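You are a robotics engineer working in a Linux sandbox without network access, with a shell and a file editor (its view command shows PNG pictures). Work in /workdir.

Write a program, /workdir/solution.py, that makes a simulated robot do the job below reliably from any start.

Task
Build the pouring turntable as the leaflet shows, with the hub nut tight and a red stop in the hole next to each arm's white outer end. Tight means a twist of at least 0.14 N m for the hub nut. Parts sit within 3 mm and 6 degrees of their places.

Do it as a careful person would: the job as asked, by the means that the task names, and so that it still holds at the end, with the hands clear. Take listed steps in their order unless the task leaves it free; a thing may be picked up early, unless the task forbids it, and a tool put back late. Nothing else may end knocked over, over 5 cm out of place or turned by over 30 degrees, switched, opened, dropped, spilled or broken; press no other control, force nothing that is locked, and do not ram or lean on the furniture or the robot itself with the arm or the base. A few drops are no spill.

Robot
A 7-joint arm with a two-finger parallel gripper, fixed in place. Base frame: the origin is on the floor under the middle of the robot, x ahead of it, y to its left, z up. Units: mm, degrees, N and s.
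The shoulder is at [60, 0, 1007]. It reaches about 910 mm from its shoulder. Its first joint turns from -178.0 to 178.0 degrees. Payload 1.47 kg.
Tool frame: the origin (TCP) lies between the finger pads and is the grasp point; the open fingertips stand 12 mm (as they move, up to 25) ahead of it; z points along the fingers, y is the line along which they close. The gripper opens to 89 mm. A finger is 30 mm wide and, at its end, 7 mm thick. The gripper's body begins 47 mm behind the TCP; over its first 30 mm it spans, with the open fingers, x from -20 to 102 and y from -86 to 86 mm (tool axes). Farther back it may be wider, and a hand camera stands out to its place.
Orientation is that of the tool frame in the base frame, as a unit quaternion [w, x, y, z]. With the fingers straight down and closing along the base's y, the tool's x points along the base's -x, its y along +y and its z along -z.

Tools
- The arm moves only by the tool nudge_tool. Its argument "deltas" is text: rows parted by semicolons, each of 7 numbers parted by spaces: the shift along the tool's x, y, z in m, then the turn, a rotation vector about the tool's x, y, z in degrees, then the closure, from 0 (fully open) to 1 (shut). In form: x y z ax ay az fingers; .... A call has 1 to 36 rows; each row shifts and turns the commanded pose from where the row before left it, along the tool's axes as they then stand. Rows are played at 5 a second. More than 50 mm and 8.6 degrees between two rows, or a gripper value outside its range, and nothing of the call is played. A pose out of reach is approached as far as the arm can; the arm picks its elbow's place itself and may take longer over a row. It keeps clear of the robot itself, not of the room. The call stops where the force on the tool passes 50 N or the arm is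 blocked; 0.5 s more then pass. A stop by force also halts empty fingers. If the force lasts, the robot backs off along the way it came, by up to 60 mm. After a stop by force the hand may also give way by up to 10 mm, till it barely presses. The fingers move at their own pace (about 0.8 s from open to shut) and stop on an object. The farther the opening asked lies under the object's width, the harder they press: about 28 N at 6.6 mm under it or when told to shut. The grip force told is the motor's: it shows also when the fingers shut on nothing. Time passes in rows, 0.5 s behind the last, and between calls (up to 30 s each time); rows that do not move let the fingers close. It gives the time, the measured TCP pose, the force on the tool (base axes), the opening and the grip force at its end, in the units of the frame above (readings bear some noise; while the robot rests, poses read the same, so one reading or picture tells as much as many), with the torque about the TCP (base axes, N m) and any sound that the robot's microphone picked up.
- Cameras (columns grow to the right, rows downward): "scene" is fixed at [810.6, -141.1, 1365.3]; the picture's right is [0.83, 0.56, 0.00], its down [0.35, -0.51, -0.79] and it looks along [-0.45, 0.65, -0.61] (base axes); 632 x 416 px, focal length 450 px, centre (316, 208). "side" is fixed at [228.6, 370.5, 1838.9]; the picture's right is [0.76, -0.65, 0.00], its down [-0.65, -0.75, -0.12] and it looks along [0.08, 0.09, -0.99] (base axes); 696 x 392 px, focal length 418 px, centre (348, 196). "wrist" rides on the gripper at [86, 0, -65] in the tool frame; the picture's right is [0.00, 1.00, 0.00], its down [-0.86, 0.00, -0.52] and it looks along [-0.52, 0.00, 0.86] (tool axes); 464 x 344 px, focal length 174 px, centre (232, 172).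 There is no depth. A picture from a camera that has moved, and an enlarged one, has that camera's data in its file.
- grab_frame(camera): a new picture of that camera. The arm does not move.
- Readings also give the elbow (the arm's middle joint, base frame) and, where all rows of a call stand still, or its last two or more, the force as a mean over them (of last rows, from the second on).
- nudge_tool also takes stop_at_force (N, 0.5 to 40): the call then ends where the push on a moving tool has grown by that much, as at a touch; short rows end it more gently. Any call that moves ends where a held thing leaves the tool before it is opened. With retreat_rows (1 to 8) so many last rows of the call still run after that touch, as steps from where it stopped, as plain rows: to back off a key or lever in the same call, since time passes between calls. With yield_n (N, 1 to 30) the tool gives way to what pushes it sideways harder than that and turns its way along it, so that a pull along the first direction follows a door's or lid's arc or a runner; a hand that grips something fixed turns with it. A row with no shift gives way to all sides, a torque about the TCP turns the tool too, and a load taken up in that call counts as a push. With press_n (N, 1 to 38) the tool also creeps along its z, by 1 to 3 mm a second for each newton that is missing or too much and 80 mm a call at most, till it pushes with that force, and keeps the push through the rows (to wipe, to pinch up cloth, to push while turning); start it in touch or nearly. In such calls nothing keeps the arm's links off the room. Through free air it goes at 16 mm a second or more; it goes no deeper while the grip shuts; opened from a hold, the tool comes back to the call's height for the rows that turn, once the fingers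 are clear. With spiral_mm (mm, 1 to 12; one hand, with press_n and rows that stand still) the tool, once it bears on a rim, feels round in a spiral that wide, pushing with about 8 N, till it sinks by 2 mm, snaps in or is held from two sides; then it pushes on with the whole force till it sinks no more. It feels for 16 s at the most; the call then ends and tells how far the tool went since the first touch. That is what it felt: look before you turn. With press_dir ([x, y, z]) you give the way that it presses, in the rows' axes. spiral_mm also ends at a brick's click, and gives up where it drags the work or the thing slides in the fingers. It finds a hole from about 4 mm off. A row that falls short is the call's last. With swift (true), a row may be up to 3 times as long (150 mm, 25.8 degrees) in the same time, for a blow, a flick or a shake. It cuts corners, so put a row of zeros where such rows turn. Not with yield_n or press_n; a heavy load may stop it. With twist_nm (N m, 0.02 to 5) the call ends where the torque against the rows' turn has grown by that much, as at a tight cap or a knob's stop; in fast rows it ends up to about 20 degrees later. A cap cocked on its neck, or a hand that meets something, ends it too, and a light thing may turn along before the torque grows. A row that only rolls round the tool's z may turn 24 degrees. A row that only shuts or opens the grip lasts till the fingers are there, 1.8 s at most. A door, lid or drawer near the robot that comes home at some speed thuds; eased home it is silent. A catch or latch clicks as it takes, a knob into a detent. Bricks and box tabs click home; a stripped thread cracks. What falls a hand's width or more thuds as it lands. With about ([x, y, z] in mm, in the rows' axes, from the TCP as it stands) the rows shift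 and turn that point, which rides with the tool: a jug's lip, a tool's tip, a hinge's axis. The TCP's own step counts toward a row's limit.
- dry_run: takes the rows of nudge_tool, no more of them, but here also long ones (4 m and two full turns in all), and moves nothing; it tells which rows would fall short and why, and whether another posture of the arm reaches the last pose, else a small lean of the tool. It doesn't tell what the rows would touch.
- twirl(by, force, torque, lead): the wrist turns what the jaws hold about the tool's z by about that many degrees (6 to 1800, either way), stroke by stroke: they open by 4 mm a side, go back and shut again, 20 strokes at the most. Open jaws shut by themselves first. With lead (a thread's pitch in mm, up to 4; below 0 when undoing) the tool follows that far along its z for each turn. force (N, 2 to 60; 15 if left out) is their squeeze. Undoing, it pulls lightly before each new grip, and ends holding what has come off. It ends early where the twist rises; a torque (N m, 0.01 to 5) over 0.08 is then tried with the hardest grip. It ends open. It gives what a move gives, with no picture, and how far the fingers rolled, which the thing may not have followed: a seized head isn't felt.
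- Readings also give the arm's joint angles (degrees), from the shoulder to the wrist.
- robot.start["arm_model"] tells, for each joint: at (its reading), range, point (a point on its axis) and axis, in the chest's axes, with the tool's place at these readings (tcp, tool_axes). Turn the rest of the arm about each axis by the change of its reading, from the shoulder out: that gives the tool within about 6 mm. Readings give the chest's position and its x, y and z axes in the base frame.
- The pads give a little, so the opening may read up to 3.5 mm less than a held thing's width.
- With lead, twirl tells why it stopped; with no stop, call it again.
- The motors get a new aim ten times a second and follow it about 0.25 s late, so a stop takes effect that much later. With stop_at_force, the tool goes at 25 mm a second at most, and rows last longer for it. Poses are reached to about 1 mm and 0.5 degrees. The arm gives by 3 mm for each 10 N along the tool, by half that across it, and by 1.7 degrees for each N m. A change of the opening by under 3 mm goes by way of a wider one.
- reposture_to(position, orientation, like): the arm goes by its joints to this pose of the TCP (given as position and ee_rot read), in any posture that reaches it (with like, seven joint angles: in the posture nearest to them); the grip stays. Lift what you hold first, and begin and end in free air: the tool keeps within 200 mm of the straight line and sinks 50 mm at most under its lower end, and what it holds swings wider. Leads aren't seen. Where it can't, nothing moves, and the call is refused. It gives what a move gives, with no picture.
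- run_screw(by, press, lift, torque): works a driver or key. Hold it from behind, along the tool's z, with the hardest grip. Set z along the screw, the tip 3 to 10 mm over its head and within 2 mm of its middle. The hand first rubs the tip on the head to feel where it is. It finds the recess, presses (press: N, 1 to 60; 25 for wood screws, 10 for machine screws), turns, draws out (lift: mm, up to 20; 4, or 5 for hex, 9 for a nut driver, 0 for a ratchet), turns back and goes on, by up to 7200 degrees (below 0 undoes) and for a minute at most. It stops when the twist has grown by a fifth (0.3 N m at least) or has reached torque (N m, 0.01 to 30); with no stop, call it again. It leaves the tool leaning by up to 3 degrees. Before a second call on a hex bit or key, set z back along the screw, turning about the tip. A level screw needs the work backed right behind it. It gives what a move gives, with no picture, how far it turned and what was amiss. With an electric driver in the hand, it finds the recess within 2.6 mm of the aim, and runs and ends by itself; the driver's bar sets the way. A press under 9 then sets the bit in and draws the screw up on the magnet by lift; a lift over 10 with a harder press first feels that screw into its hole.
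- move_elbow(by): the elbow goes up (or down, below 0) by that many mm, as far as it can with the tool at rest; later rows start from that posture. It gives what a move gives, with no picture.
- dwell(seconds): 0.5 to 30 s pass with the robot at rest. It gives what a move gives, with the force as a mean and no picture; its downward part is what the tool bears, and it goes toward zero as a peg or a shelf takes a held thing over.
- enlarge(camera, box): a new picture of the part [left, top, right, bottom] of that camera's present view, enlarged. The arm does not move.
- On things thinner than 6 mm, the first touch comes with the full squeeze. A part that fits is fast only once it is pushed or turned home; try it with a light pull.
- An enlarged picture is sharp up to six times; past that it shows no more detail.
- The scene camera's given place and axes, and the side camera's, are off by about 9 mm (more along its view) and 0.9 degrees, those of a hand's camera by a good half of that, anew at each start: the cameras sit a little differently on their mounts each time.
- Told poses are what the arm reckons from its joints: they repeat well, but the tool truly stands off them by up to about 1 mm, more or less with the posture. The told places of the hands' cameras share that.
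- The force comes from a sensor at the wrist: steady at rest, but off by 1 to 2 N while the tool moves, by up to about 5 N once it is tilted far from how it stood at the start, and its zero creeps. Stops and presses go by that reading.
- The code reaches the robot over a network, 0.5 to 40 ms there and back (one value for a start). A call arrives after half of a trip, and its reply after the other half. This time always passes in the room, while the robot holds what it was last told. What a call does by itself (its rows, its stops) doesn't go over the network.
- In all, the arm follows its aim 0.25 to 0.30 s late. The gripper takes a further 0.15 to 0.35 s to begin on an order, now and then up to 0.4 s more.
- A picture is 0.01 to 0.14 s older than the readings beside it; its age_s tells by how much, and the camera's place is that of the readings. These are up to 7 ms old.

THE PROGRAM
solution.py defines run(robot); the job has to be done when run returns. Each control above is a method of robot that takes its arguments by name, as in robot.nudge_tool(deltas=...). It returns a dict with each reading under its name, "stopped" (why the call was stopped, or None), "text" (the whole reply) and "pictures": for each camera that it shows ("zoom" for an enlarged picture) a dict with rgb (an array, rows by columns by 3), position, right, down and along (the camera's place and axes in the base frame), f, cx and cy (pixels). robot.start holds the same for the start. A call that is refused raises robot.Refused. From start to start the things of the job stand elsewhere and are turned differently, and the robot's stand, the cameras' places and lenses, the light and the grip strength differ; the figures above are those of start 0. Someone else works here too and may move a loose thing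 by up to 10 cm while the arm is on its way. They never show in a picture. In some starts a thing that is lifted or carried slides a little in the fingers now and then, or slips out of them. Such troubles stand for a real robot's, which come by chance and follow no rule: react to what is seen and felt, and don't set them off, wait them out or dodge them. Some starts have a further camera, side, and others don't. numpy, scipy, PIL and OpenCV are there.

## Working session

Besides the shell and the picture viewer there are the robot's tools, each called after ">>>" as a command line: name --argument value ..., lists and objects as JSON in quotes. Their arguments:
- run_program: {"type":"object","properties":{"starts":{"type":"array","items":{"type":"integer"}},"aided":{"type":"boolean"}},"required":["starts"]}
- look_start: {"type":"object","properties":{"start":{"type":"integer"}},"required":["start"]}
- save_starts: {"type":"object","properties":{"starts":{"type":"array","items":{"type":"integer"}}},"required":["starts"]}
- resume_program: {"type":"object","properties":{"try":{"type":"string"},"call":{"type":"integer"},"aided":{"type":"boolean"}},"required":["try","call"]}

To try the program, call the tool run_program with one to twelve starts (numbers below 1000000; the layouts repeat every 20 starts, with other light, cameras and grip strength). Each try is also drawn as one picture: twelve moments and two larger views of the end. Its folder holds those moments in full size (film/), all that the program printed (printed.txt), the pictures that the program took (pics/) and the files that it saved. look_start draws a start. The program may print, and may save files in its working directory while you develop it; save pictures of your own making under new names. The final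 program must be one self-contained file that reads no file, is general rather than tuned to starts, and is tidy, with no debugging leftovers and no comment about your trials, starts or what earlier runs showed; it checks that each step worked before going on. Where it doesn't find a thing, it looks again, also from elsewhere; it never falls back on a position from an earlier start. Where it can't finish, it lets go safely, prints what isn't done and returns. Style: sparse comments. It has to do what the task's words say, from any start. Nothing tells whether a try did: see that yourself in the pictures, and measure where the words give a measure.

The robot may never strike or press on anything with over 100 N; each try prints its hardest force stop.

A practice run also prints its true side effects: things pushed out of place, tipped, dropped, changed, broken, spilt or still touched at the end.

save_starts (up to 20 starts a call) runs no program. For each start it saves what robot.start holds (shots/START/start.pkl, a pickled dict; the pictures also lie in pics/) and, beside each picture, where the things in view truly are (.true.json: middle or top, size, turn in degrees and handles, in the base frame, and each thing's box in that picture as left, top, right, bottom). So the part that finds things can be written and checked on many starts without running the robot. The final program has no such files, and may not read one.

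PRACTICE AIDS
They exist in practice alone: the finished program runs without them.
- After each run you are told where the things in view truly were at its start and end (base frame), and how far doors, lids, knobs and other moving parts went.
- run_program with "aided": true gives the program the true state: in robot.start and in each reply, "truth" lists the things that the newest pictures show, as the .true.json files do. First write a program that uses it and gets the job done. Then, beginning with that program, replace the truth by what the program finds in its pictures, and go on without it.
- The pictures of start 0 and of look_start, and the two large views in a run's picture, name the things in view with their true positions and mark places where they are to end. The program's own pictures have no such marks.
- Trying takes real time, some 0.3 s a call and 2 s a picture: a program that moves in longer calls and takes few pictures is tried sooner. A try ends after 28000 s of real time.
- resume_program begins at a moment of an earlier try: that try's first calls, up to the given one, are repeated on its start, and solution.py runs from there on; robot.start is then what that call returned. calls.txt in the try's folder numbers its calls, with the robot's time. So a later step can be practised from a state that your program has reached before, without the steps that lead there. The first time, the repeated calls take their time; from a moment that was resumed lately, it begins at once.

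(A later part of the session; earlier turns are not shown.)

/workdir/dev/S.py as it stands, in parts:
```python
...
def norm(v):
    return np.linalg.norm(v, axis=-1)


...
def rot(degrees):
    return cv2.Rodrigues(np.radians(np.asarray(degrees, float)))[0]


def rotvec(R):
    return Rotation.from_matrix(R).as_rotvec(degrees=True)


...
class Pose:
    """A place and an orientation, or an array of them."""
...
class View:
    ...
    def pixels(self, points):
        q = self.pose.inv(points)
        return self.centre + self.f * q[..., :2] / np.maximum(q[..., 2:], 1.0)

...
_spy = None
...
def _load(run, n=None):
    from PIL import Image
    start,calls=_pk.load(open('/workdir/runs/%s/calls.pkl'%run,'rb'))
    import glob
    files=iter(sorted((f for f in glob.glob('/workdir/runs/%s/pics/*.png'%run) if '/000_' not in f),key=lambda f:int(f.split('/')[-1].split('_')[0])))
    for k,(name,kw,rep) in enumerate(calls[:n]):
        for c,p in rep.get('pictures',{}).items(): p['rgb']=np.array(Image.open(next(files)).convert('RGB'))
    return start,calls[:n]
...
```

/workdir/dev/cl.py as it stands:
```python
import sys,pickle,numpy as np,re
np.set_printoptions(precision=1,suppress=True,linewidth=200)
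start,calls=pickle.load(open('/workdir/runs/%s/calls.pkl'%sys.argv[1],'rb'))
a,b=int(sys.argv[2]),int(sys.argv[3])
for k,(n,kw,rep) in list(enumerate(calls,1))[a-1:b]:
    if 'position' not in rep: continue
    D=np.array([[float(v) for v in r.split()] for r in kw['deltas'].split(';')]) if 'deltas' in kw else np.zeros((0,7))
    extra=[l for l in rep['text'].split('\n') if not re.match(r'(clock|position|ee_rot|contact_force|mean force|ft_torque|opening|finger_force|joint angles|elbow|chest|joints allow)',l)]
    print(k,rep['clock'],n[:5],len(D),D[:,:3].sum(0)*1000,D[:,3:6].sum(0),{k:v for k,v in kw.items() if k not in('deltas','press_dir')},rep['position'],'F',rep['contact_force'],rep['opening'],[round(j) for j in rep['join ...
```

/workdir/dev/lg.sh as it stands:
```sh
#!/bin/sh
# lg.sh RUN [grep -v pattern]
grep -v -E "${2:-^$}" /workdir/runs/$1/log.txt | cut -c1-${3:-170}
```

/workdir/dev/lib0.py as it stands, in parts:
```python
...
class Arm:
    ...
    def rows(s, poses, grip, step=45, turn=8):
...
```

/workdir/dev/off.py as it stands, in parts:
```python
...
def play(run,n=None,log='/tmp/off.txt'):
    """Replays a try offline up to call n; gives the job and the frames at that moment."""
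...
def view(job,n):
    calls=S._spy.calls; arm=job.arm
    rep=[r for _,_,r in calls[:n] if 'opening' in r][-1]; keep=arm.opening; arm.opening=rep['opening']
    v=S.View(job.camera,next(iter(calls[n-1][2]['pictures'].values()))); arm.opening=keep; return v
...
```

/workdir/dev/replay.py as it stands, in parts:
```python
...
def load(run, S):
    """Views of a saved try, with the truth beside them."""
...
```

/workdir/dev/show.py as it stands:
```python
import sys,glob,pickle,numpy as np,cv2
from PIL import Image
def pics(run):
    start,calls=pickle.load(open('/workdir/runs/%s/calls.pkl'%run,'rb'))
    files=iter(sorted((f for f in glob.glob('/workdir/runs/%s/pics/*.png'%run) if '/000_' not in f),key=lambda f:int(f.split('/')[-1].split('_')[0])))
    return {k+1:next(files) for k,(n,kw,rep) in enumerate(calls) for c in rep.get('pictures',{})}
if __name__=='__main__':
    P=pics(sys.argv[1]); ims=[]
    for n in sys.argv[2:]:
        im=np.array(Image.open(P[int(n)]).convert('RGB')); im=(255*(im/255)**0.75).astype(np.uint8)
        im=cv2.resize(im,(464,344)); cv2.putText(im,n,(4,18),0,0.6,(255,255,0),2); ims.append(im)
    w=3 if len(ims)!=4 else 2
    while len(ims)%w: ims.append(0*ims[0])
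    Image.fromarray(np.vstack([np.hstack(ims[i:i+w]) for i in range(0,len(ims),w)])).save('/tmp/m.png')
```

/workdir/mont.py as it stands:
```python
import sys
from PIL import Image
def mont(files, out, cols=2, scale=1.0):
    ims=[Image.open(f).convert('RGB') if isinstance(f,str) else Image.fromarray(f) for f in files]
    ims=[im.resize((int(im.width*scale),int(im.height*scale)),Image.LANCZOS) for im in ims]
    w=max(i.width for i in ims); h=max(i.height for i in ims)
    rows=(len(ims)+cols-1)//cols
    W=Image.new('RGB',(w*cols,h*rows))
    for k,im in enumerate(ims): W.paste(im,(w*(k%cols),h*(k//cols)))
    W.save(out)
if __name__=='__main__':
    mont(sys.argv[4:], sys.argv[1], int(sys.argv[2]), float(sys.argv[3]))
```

>>> run_program --starts '[1,2,8,16]' --aided true

```text
start 1: the program ran to its end; ended at 156 s after 96 calls; force stops 0; side effects: none; picture: runs/011_start1/film.png
truly, at the start (base frame, mm): ball cage middle [735.0, 276.0, 749.0], turned 9.0 degrees; steel ball middle [542.0, 209.0, 750.0], turned -173.0 degrees; steel ball middle [416.0, 359.0, 750.0], turned -77.0 degrees; steel ball middle [539.0, 364.0, 750.0], turned 123.0 degrees; steel ball middle [522.0, 140.0, 739.0], turned 102.0 degrees; steel ball middle [594.0, 385.0, 750.0], turned 74.0 degrees; steel ball middle [619.0, 419.0, 750.0], turned -24.0 degrees; turntable platter middle [334.0, 735.0, 756.0], turned -132.0 degrees; turntable arm middle [82.0, 683.0, 748.0], turned 43.0 degrees; canvas stop middle [228.0, 422.0, 747.0], turned -54.0 degrees; turntable arm middle [242.0, 646.0, 748.0], turned -49.0 degrees; canvas stop middle [276.0, 368.0, 747.0], turned 47.0 degrees; turntable arm middle [206.0, 565.0, 748.0], turned 45.0 degrees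; canvas stop middle [353.0, 342.0, 758.0], turned 130.0 degrees; turntable arm middle [247.0, 524.0, 748.0], turned 45.0 degrees; canvas stop middle [349.0, 302.0, 747.0], turned -15.0 degrees
truly, at the end (base frame, mm): ball cage middle [459.0, 484.0, 769.0], turned 105.0 degrees; steel ball middle [542.0, 209.0, 750.0], turned -173.0 degrees; steel ball middle [416.0, 359.0, 750.0], turned -77.0 degrees; steel ball middle [539.0, 364.0, 750.0], turned 123.0 degrees; steel ball middle [441.0, 550.0, 770.0], turned 112.0 degrees; steel ball middle [507.0, 533.0, 770.0], turned 85.0 degrees; steel ball middle [619.0, 419.0, 750.0], turned -24.0 degrees; turntable platter middle [334.0, 735.0, 756.0], turned -132.0 degrees; turntable arm middle [82.0, 683.0, 748.0], turned 43.0 degrees; canvas stop middle [228.0, 422.0, 747.0], turned -54.0 degrees; turntable arm middle [242.0, 646.0, 748.0], turned -49.0 degrees; canvas stop middle [276.0, 368.0, 747.0], turned 47.0 degrees; turntable arm middle [206.0, 565.0, 748.0], turned 45.0 degrees; canvas stop middle [354.0, 342.0, 758.0], turned 130.0 degrees; turntable arm middle [247.0, 524.0, 748.0], turned 45.0 degrees; canvas stop middle [349.0, 302.0, 747.0], turned -15.0 degrees
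Traceback (most recent call last):
  File "solution.py", line 1460, in run
    try: _run(_spy)
         ~~~~^^^^^^
  File "solution.py", line 1401, in run
    job.build()
    ~~~~~~~~~^^
  File "solution.py", line 1382, in build
    self.insert(seat)
    ~~~~~~~~~~~^^^^^^
  File "solution.py", line 1318, in insert
    self.audit()
    ~~~~~~~~~~^^
  File "solution.py", line 1355, in audit
    lost += [seat] * (was and not seat.filled)
            ~~~~~~~^~~~~~~~~~~~~~~~~~~~~~~~~~~
TypeError: can't multiply sequence by non-int of type 'numpy.bool'

start 2: the program ran to its end; ended at 119 s after 89 calls; force stops 0; side effects: none; picture: runs/011_start2/film.png
truly, at the start (base frame, mm): ball cage middle [508.0, 313.0, 749.0], turned -46.0 degrees; steel ball middle [413.0, 108.0, 739.0], turned -41.0 degrees; steel ball middle [432.0, 397.0, 750.0], turned 81.0 degrees; steel ball middle [251.0, 374.0, 750.0], turned -136.0 degrees; steel ball middle [414.0, 227.0, 750.0], turned 153.0 degrees; steel ball middle [277.0, 246.0, 739.0], turned -149.0 degrees; steel ball middle [459.0, 197.0, 750.0], turned 17.0 degrees; turntable platter middle [139.0, 743.0, 756.0], turned -49.0 degrees; turntable arm middle [-86.0, 639.0, 748.0], turned 114.0 degrees; canvas stop middle [163.0, 511.0, 758.0], turned -9.0 degrees; turntable arm middle [16.0, 590.0, 748.0], turned -148.0 degrees; canvas stop middle [141.0, 378.0, 747.0], turned -131.0 degrees; turntable arm middle [64.0, 565.0, 748.0], turned 45.0 degrees; canvas stop middle [184.0, 366.0, 758.0], turned 79.0 degrees; turntable arm middle [105.0, 524.0, 748.0], turned 45.0 degrees; canvas stop middle [193.0, 326.0, 747.0], turned 131.0 degrees
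truly, at the end (base frame, mm): ball cage middle [319.0, 488.0, 769.0], turned -25.0 degrees; steel ball middle [313.0, 556.0, 770.0], turned -22.0 degrees; steel ball middle [432.0, 397.0, 750.0], turned 81.0 degrees; steel ball middle [374.0, 526.0, 770.0], turned -126.0 degrees; steel ball middle [414.0, 227.0, 750.0], turned 153.0 degrees; steel ball middle [277.0, 246.0, 739.0], turned -149.0 degrees; steel ball middle [459.0, 197.0, 750.0], turned 17.0 degrees; turntable platter middle [139.0, 743.0, 756.0], turned -49.0 degrees; turntable arm middle [-86.0, 639.0, 748.0], turned 114.0 degrees; canvas stop middle [163.0, 511.0, 758.0], turned -9.0 degrees; turntable arm middle [16.0, 590.0, 748.0], turned -148.0 degrees; canvas stop middle [141.0, 378.0, 747.0], turned -131.0 degrees; turntable arm middle [64.0, 565.0, 748.0], turned 45.0 degrees; canvas stop middle [184.0, 366.0, 758.0], turned 79.0 degrees; turntable arm middle [105.0, 524.0, 748.0], turned 45.0 degrees; canvas stop middle [193.0, 326.0, 747.0], turned 131.0 degrees
Traceback (most recent call last):
  File "solution.py", line 1460, in run
    try: _run(_spy)
         ~~~~^^^^^^
  File "solution.py", line 1401, in run
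    job.build()
    ~~~~~~~~~^^
  File "solution.py", line 1382, in build
    self.insert(seat)
    ~~~~~~~~~~~^^^^^^
  File "solution.py", line 1318, in insert
    self.audit()
    ~~~~~~~~~~^^
  File "solution.py", line 1355, in audit
    lost += [seat] * (was and not seat.filled)
            ~~~~~~~^~~~~~~~~~~~~~~~~~~~~~~~~~~
TypeError: can't multiply sequence by non-int of type 'numpy.bool'

start 8: the program ran to its end; ended at 119 s after 87 calls; force stops 0; side effects: none; picture: runs/011_start8/film.png
truly, at the start (base frame, mm): ball cage middle [795.0, 342.0, 749.0], turned -34.0 degrees; steel ball middle [522.0, 316.0, 750.0], turned -159.0 degrees; steel ball middle [604.0, 109.0, 739.0], turned 176.0 degrees; steel ball middle [699.0, 163.0, 750.0], turned 9.0 degrees; steel ball middle [583.0, 381.0, 750.0], turned -61.0 degrees; steel ball middle [696.0, 229.0, 750.0], turned 103.0 degrees; steel ball middle [708.0, 419.0, 750.0], turned 138.0 degrees; turntable platter middle [339.0, 743.0, 756.0], turned -45.0 degrees; turntable arm middle [104.0, 722.0, 748.0], turned 19.0 degrees; canvas stop middle [355.0, 554.0, 758.0], turned 137.0 degrees; turntable arm middle [200.0, 641.0, 748.0], turned 45.0 degrees; canvas stop middle [341.0, 501.0, 758.0], turned 60.0 degrees; turntable arm middle [241.0, 600.0, 748.0], turned 45.0 degrees; canvas stop middle [367.0, 375.0, 747.0], turned -62.0 degrees; turntable arm middle [282.0, 559.0, 748.0], turned 45.0 degrees; canvas stop middle [426.0, 369.0, 760.0], turned -45.0 degrees
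truly, at the end (base frame, mm): ball cage middle [496.0, 523.0, 769.0], turned -55.0 degrees; steel ball middle [522.0, 316.0, 750.0], turned -159.0 degrees; steel ball middle [604.0, 109.0, 739.0], turned 176.0 degrees; steel ball middle [525.0, 585.0, 770.0], turned 18.0 degrees; steel ball middle [564.0, 530.0, 770.0], turned -31.0 degrees; steel ball middle [696.0, 229.0, 750.0], turned 103.0 degrees; steel ball middle [708.0, 419.0, 750.0], turned 138.0 degrees; turntable platter middle [339.0, 743.0, 756.0], turned -45.0 degrees; turntable arm middle [104.0, 722.0, 748.0], turned 19.0 degrees; canvas stop middle [355.0, 554.0, 758.0], turned 137.0 degrees; turntable arm middle [200.0, 641.0, 748.0], turned 45.0 degrees; canvas stop middle [341.0, 501.0, 758.0], turned 60.0 degrees; turntable arm middle [241.0, 600.0, 748.0], turned 45.0 degrees; canvas stop middle [367.0, 375.0, 747.0], turned -62.0 degrees; turntable arm middle [282.0, 559.0, 748.0], turned 45.0 degrees; canvas stop middle [426.0, 369.0, 760.0], turned -45.0 degrees
Traceback (most recent call last):
  File "solution.py", line 1460, in run
    try: _run(_spy)
         ~~~~^^^^^^
  File "solution.py", line 1401, in run
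    job.build()
    ~~~~~~~~~^^
  File "solution.py", line 1382, in build
    self.insert(seat)
    ~~~~~~~~~~~^^^^^^
  File "solution.py", line 1318, in insert
    self.audit()
    ~~~~~~~~~~^^
  File "solution.py", line 1355, in audit
    lost += [seat] * (was and not seat.filled)
            ~~~~~~~^~~~~~~~~~~~~~~~~~~~~~~~~~~
TypeError: can't multiply sequence by non-int of type 'numpy.bool'

start 16: the program ran to its end; ended at 122 s after 92 calls; force stops 0; side effects: none; picture: runs/011_start16/film.png
truly, at the start (base frame, mm): ball cage middle [589.0, 312.0, 749.0], turned 144.0 degrees; steel ball middle [396.0, 248.0, 750.0], turned 54.0 degrees; steel ball middle [284.0, 238.0, 739.0], turned 114.0 degrees; steel ball middle [406.0, 406.0, 750.0], turned 114.0 degrees; steel ball middle [469.0, 241.0, 750.0], turned 75.0 degrees; steel ball middle [436.0, 101.0, 750.0], turned -78.0 degrees; steel ball middle [365.0, 366.0, 750.0], turned -16.0 degrees; turntable platter middle [162.0, 707.0, 756.0], turned -45.0 degrees; turntable arm middle [-87.0, 677.0, 748.0], turned -114.0 degrees; canvas stop middle [192.0, 544.0, 758.0], turned 68.0 degrees; turntable arm middle [23.0, 606.0, 748.0], turned 45.0 degrees; canvas stop middle [124.0, 391.0, 747.0], turned 151.0 degrees; turntable arm middle [64.0, 565.0, 748.0], turned 45.0 degrees; canvas stop middle [223.0, 347.0, 758.0], turned -163.0 degrees; turntable arm middle [105.0, 524.0, 748.0], turned 45.0 degrees; canvas stop middle [291.0, 347.0, 758.0], turned -60.0 degrees
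truly, at the end (base frame, mm): ball cage middle [318.0, 489.0, 769.0], turned 165.0 degrees; steel ball middle [396.0, 248.0, 750.0], turned 54.0 degrees; steel ball middle [284.0, 238.0, 739.0], turned 114.0 degrees; steel ball middle [406.0, 406.0, 750.0], turned 114.0 degrees; steel ball middle [300.0, 555.0, 770.0], turned 105.0 degrees; steel ball middle [436.0, 101.0, 750.0], turned -78.0 degrees; steel ball middle [367.0, 537.0, 770.0], turned -6.0 degrees; turntable platter middle [162.0, 707.0, 756.0], turned -45.0 degrees; turntable arm middle [-87.0, 677.0, 748.0], turned -114.0 degrees; canvas stop middle [192.0, 544.0, 758.0], turned 68.0 degrees; turntable arm middle [23.0, 606.0, 748.0], turned 45.0 degrees; canvas stop middle [124.0, 391.0, 747.0], turned 151.0 degrees; turntable arm middle [64.0, 565.0, 748.0], turned 45.0 degrees; canvas stop middle [223.0, 347.0, 758.0], turned -163.0 degrees; turntable arm middle [105.0, 524.0, 748.0], turned 45.0 degrees; canvas stop middle [291.0, 347.0, 758.0], turned -60.0 degrees
Traceback (most recent call last):
  File "solution.py", line 1460, in run
    try: _run(_spy)
         ~~~~^^^^^^
  File "solution.py", line 1401, in run
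    job.build()
    ~~~~~~~~~^^
  File "solution.py", line 1382, in build
    self.insert(seat)
    ~~~~~~~~~~~^^^^^^
  File "solution.py", line 1318, in insert
    self.audit()
    ~~~~~~~~~~^^
  File "solution.py", line 1355, in audit
    lost += [seat] * (was and not seat.filled)
            ~~~~~~~^~~~~~~~~~~~~~~~~~~~~~~~~~~
TypeError: can't multiply sequence by non-int of type 'numpy.bool'
```

```bash
cd /workdir/dev; ./lg.sh 011_start1 'File|^ *(try|~|\^|job|self|lost)' | head -48; for s in 2 8 16; do grep -E 'ring|track' ../runs/011_start$s/log.txt | cut -c1-100 | tr '\n' ';'; echo; done
```

```text
 10   12 elbow [ 72.7  16.6 -23.7 112.5  11.7  30.7  -8. ]
 13   16 calibrated [459.  486.8 762.2] 1.00 [-5.  -6.  -9.3]
 14   18 elbow [49.3 33.  -3.6 82.4  2.3 64.8 90. ]
 21   21 survey cage:85(e2) ball:53(e3) ball:52(e3) ball:76(e3) ball:69(e3) ball:69(e3 t0/13) ball:73(e14) ball:31(e130) plat:75(e3) hub :81(t2 z0) arm:82(e3) arm:80(e3) 
 25   28 inspect cage:84(e2) [735.6 275.2 742.2]
 25   28 plan cage 0.86 45 [-10.    0.   20.1] 20.00 [578.1  -9.1  31.   20.9]
 27   30 pregrasp cage 0.83 [-0.2  0.4 -0. ] [-0.  -0.1  0. ] <pic 27>
 30   35 gripped 32.00 [0.3 0.4 0.4]
 33   40 inhand cage 0.69 [-0.9 -0.1  0.3] [-0.5 -0.2 -0.2] <pic 33>
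 35   43 lower [ 0.7  1.3 48.2] [ 0.3 -0.2 -0.4] stopped in row 9: the force on
 36   63 spiral [-0.6 -2.4 -4.2] [-1.3 -1.6 11. ]
 37   64 lower [-0.1 -0.1 -4.3] [ 0.  -0.3  1.3] stopped in row 1: the force on
 37   64 MISS
 40   70 inhand cage 0.64 [ 1.2  0.1 -3.4] [ 0.1 -0.4  0.3] <pic 40>
 42   72 lower [ 0.4  0.2 60.7] [-0.1 -0.3  0.4] stopped in row 4: the force on
 43   80   stopped nudge_tool stopped in row 3: it sank and bears again, or is held from two sides; the commanded pose is now the measured one
 43   80 spiral [-0.9 -3.9 -0.4] [0.1 0.  1. ]
 44   82 lower [ 0.   0.  -0.4] [-0.2  0.3  1.1] stopped in row 1: the force on
 47   85 track cage 0.58 [-0.6 -3.  -0.4] 0.27 yaw_err 0.3 <pic 47>
 47   85   sits cage 0.60 [ 0.  -0.3 -0.9] 0.93 <pic 47>
 48   87 elbow [ 26.5  35.1  23.   99.1   8.9  38.1 -67.2]
 52   91 inspect ball:54(e3) ball:52(e3) ball:52(e3) [593.7 382.2 742.2]
 52   91 plan ball 0.57 32 [ 0.  0. 19.] 0.00 [580.2   0.   54.    0.7]
 54   94 pregrasp ball 0.59 [ 1.3  0.2 -0. ] [ 0. -0.  0.] <pic 54>
 57   99 gripped 18.80 [0.3 0.  0.4]
 60  102 inhand ball 0.88 [-0.9 -0.   0.4] [ 0. -0.  0.] <pic 60>
 61  102 track cage 0.62 [-0.6 -3.7 -0.2] -0.10 yaw_err 0.2 <pic 61>
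 63  106 lower [-1.  -0.6 -1.1] [ 0.1  0.1 -0.3] 
 66  109 track cage 0.54 [-0.8 -3.5 -0.5] 0.04 yaw_err 0.3 <pic 66>
 66  109   ring 0 9.00
 70  118 track cage 0.62 [-0.5 -3.5 -0.3] 0.13 yaw_err 0.4 <pic 68>
 70  118   sits cage 0.63 [-0. -0. -0.] 0.16 <pic 68>
 70  118   ring 26 1.00
 70  118   ring 27 1.00
 70  118   ring 21 1.00
 70  118   ring 26 1.00
 70  118   ring 28 1.00
 70  118   ring 20 0.00
 70  118 audit x.....x..........
 73  123 elbow [ 50.3 -11.2 -16.7 143.2 -10.6  36.2  23.9]
 75  124 inspect ball:66(e3 t0/13) ball:65(e2) hub :82(t2 z0) [519.5 146.4 742.2]
 75  124 plan ball 0.62 32 [ 9.  0. 19.] 0.00 [398.4   0.   30.9 -28.9]
 76  126 elbow [ 45.7 -16.1 -28.2 146.2 -13.1  36.4   9.7]
 78  128 pregrasp ball 0.88 [-0.8 -0.3 -0. ] [-0. -0.  0.] <pic 78>
 81  133 gripped 18.80 [-0.1 -0.1  0. ]
 83  135 elbow [ 19.7  18.3  -3.3 127.3   2.1  34.5 -30.6]
 85  139 inhand ball 0.75 [-0.3  0.   0.2] [ 0. -0.  0.] <pic 85>
 86  139 track cage 0.59 [-0.6 -3.7 -0.4] -0.05 yaw_err 0.3 <pic 86>
 40   50 track cage 0.69 [ 0.6 -0.1 -0.1] -0.03 yaw_err -0.0 <pic 40>; 54   67 track cage 0.68 [ 0.7 -0.1 -0. ] 0.06 yaw_err 0.0 <pic 54>; 59   73 track cage 0.60 [ 0.8  0.  -0. ] 0.06 yaw_err 0.1 <pic 59>; 59   73   ring 0 9.00; 63   82 track cage 0.71 [ 0.7 -0.1  0.1] -0.04 yaw_err 0.1 <pic 61>; 63   82   ring 26 1.00; 63   82   ring 18 0.00; 63   82   ring 17 1.00; 63   82   ring 26 1.00; 63   82   ring 16 1.00; 63   82   ring 19 1.00; 80  104 track cage 0.75 [ 0.7 -0.3 -0.2] -0.10 yaw_err -0.0 <pic 80>; 85  110 track cage 0.69 [ 0.5 -0.4 -0.6] -0.10 yaw_err -0.1 <pic 85>; 85  110   ring 0 9.00; 89  119 track cage 0.63 [ 0.7 -0.2 -0. ] 0.22 yaw_err 0.1 <pic 87>; 89  119   ring 26 1.00;
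 40   51 track cage 0.84 [ 0.6 -0.2 -0. ] -0.24 yaw_err 0.0 <pic 40>; 54   69 track cage 0.93 [ 0.7 -0.3  0.1] -0.00 yaw_err 0.0 <pic 54>; 59   75 track cage 0.84 [ 0.9 -0.1 -0. ] -0.01 yaw_err 0.0 <pic 59>; 59   75   ring 0 9.00; 64   86 track cage 0.83 [0.7 0.  0.2] 0.09 yaw_err 0.1 <pic 61>; 64   86   ring 29 1.00; 64   86   ring 23 1.00; 64   86   ring 19 0.00; 64   86   ring 29 1.00; 64   86   ring 22 1.00; 64   86   ring 19 1.00; 77  103 track cage 0.82 [ 0.5 -0.   0.1] -0.01 yaw_err 0.1 <pic 77>; 82  109 track cage 0.81 [ 0.4 -0.   0.1] -0.01 yaw_err 0.1 <pic 82>; 82  109   ring 0 9.00; 87  118 track cage 0.81 [0.5 0.3 0.3] -0.01 yaw_err 0.1 <pic 84>; 87  118   ring 29 1.00;
 42   53 track cage 0.72 [0.5 0.6 0. ] 0.01 yaw_err 0.3 <pic 42>; 57   70 track cage 0.80 [ 0.4  0.3 -0.1] 0.03 yaw_err 0.3 <pic 57>; 62   77 track cage 0.75 [0.6 0.4 0.1] 0.03 yaw_err 0.3 <pic 62>; 62   77   ring 0 9.00; 67   87 track cage 0.71 [ 0.1  0.8 -0.3] -0.00 yaw_err 0.3 <pic 65>; 67   87   ring 27 1.00; 67   87   ring 19 0.00; 67   87   ring 22 1.00; 67   87   ring 27 1.00; 67   87   ring 18 1.00; 67   87   ring 21 1.00; 83  107 track cage 0.77 [ 0.2  0.2 -0.2] -0.10 yaw_err 0.2 <pic 83>; 88  113 track cage 0.71 [ 0.3  0.4 -0.5] 0.04 yaw_err 0.3 <pic 88>; 88  113   ring 0 9.00; 92  122 track cage 0.71 [ 0.   0.5 -0.3] 0.07 yaw_err 0.3 <pic 90>; 92  122   ring 25 1.00;
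```

```bash
cd /workdir/dev; python3 cl.py 011_start1 34 45 | cut -c1-330; python3 - <<'E'
from show import pics
import numpy as np, cv2
from PIL import Image
from off import *
ims=[]
for run,ns in (('011_start8',(5,8)),('011_start16',(5,8))):
    job,F=play(run,22)
    start,calls=S._load(run); S._spy.calls=calls
    for n in [k+1 for k,c in enumerate(calls[:14]) if c[0]=='enlarge'][1:4:2]:
        v=view(job,n); u=v.pixels(job.bench.plate.p+45*S.Z).astype(int)
        im=v.rgb[u[1]-40:u[1]+40,u[0]-40:u[0]+40].astype(np.uint8); ims.append(cv2.resize(im,None,fx=4,fy=4,interpolation=cv2.INTER_CUBIC))
mont(ims,'/tmp/m.png',4)
E
ls ../runs/002_start0/pics ../runs/003_start0/pics ../runs/004_start0/pics | head -70 | tr '\n' ' '
```

```text
34 41.0 nudge 4 [-3.2 -0.1  9.6] [0.5 0.3 0.1] {} [462.5, 488.0, 859.3] F [0.3, 0.2, -0.3] 32.0 [66, 30, -14, 101, -14, 38, 60] 
35 43.2 nudge 27 [-22.9   0.6  61.9] [0. 0. 0.] {'stop_at_force': 3} [462.5, 488.5, 843.5] F [0.3, -0.2, -0.4] 32.0 [66, 31, -14, 101, -14, 36, 61] stopped in row 9: the force on the tool changed by as much as was asked; the commanded pose now lies on the row's line, as far along as the tool got
36 63.4 nudge 3 [0. 0. 0.] [0. 0. 0.] {'press_n': 10, 'spiral_mm': 4} [461.2, 484.8, 791.1] F [-1.3, -1.6, 11.0] 32.0 [66, 36, -14, 103, -15, 29, 64] the tool went since the first touch: [-1.5, -3.6, -3.3]
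37 64.5 nudge 1 [ 0.8 -0.  -2.1] [ 0.  -0.3 -1.1] {'stop_at_force': 3} [461.1, 484.7, 791.0] F [0.0, -0.3, 1.3] 32.0 [66, 36, -14, 103, -15, 29, 63] stopped in row 1: the force on the tool changed by as much as was asked; the commanded pose now lies on the row's line, as far along as the tool got
38 68.5 nudge 17 [ 29.3  -5.5 -73.4] [ 34.7  -1.  -94.3] {} [457.8, 488.4, 862.4] F [-0.3, -0.1, -0.3] 32.0 [21, 34, 30, 98, 2, 42, -60] 
39 69.7 nudge 3 [ 3.9  1.  -6.8] [ 0.1  0.1 -0.2] {} [458.2, 489.9, 870.0] F [0.3, 0.0, -0.3] 32.0 [21, 34, 31, 97, 2, 43, -61] 
41 71.1 nudge 4 [-4.1  1.  14.1] [-0.   0.5 -0.1] {} [459.0, 491.9, 854.9] F [0.0, -0.1, -0.4] 32.0 [21, 35, 31, 97, 2, 41, -61] 
42 72.4 nudge 27 [-23.4   0.6  61.7] [0. 0. 0.] {'stop_at_force': 3} [459.5, 491.4, 852.1] F [-0.1, -0.3, 0.4] 32.0 [21, 36, 30, 97, 1, 41, -61] stopped in row 4: the force on the tool changed by as much as was asked; the commanded pose now lies on the row's line, as far along as the tool got
43 80.3 nudge 3 [0. 0. 0.] [0. 0. 0.] {'press_n': 10, 'spiral_mm': 4} [458.2, 487.3, 791.0] F [0.1, 0.0, 1.0] 32.0 [21, 41, 29, 100, 0, 33, -63] the tool went since the first touch: [-1.4, -4.6, -61.0] stopped in row 3: it sank and bears again, or is held from two sides; the commanded pose is now the measured one
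44 81.5 nudge 1 [-0.6  0.   1.5] [ 0.  -0.4  0.1] {'stop_at_force': 3} [458.2, 487.3, 791.0] F [-0.2, 0.3, 1.1] 32.0 [21, 41, 29, 100, 0, 33, -63] stopped in row 1: the force on the tool changed by as much as was asked; the commanded pose now lies on the row's line, as far along as the tool got
45 83.1 nudge 2 [0. 0. 0.] [0. 0. 0.] {} [458.2, 487.2, 791.0] F [0.0, 0.1, 0.2] 39.2 [21, 41, 29, 100, 0, 33, -63] 
../runs/002_start0/pics: 000_scene.json 000_scene.png 000_side.json 000_side.png 000_wrist.json 000_wrist.png 001_zoom.json 001_zoom.png 002_zoom.json 002_zoom.png 003_zoom.json 003_zoom.png 004_zoom.json 004_zoom.png 005_zoom.json 005_zoom.png 006_zoom.json 006_zoom.png 007_zoom.json 007_zoom.png 008_zoom.json 008_zoom.png 009_zoom.json 009_zoom.png 010_zoom.json 010_zoom.png 011_zoom.json 011_zoom.png 012_zoom.json 012_zoom.png 013_zoom.json 013_zoom.png 014_zoom.json 014_zoom.png 015_zoom.json 015_zoom.png  ../runs/003_start0/pics: 000_scene.json 000_scene.png 000_side.json 000_side.png 000_wrist.json 000_wrist.png 003_wrist.json 003_wrist.png 004_wrist.json 004_wrist.png 005_zoom.json 005_zoom.png 006_zoom.json 006_zoom.png 010_zoom.json 010_zoom.png 013_zoom.json 013_zoom.png 016_zoom.json 016_zoom.png 020_zoom.json 020_zoom.png 023_zoom.json 023_zoom.png 026_zoom.json 026_zoom.png 030_zoom.json 030_zoom.png 032_wrist.json 032_wrist.png  
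```

View /tmp/m.png

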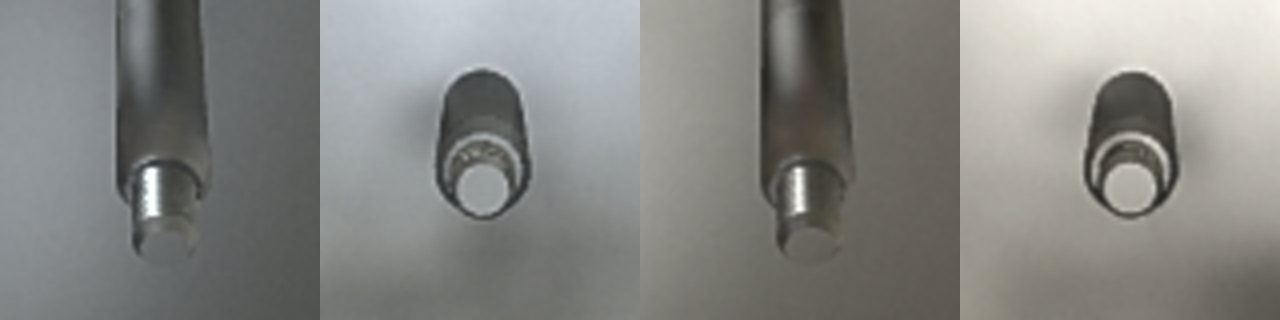

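```bash
cd /workdir/dev; cat > trk.py <<'E'
import sys,pickle
from S import *
def tool(rep):
    w,x,y,z=rep['ee_rot']; return Pose(rep['position'],Rotation.from_quat([x,y,z,w]).as_matrix())
for run in sys.argv[1:]:
    start,calls=pickle.load(open('/workdir/runs/%s/calls.pkl'%run,'rb'))
    prev=tool(start); rows=[]
    for k,(n,kw,rep) in enumerate(calls,1):
        if 'position' not in rep: continue
        now=tool(rep)
        if 'deltas' in kw and 'press_n' not in kw:
            D=np.array([[float(v) for v in r.split()] for r in kw['deltas'].split(';')])
            P=prev
            for d in D: P=P@Pose(d[:3]*1000,rot(d[3:6]))
            if 1<norm(P.p-prev.p)<70 and 'out of' not in rep['text']: rows.append((k,'F' if 'stop_at_force' in kw else ' ',P.p-prev.p,now.p-P.p,rotvec(now.R@P.R.T),'stop' if rep['stopped'] else ''))
        prev=now
    for r in rows[:34]: print(*r)
E
python3 trk.py 011_start1
```

```text
7   [ 21.8 -32.5  25.7] [-1.1  0.3  0. ] [ 0.1 -0.4  0.3] 
11   [ 36.7 -15.6 -25.5] [ 0.6  0.3 -0.3] [-0.   0.3  0.1] 
28   [  3.3   3.2 -10.5] [-0.8 -0.2  0.4] [ 0.  -0.   0.3] 
29 F [ 10.5   3.3 -28.6] [0.5 0.5 0. ] [ 0.1 -0.1 -0.1] 
31   [-0. -0. 25.] [-0.1 -0.3 -0.3] [0. 0. 0.] 
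34   [  0.2   0.2 -10.1] [-0.   0.3  0.3] [-0.3 -0.2  0.1] 
35 F [  0.2  -0.3 -66. ] [-0.2  0.8 50.2] [0. 0. 0.] stop
37 F [0.  0.  2.2] [-0.1 -0.1 -2.3] [ 0.   0.1 -0.6] stop
39   [0.7 1.6 7.7] [-0.3 -0.1 -0.1] [-0.  -0.2  0.2] 
41   [  0.6   1.3 -14.7] [ 0.2  0.7 -0.4] [-0.1  0.2 -0.2] 
42 F [ -0.   -0.1 -66. ] [ 0.5 -0.4 63.2] [0. 0. 0.] stop
44 F [ 0.  -0.  -1.6] [-0.   0.   1.6] [ 0.4 -0.1  0. ] stop
46   [ 0. -0. 40.] [0.5 0.7 0.4] [0. 0. 0.] 
55   [  1.8   1.6 -10.4] [-0.2  0.2  0.5] [ 0.  -0.2 -0.2] 
56 F [  0.1   0.  -30. ] [ 0.4  0.1 -0.9] [-0.   0.1  0. ] 
58   [-0.  0. 25.] [-0.2 -0.1 -0.7] [0. 0. 0.] 
62   [  0.7  -1.5 -10.5] [ 0.3 -0.3 -0.6] [ 0.  -0.1  0.1] 
63 F [  0.   0. -10.] [-0.9  0.2  0.1] [0. 0. 0.] 
65   [ 0.2 -0.1 40. ] [ 0.3  0.4 -0.1] [0. 0. 0.] 
79   [  0.3   1.2 -11.3] [ 0.  -0.2  0.4] [0.1 0.  0.2] 
80 F [ -0.1   0.  -30. ] [ 0.2 -0.1 -0.6] [ 0.1 -0.1 -0. ] 
82   [ 0.1 -0.  25. ] [-0.   0.3 -0.2] [0. 0. 0.] 
87   [-0.2 -2.8 -9.1] [-0.2 -0.2 -0.1] [ 0.1  0.  -0.1] 
88 F [ -0.   0. -10.] [-0.1 -0.1 -0.9] [-0.1  0.1  0. ] 
90   [ 0.1 -0.  40. ] [ 0.7 -0.3 -0.7] [ 0.1 -0.1 -0. ] 
92   [-21.8 -18.7  60.8] [-0.1  0.9  0.6] [-0.2  0.2 -0.1] 
```

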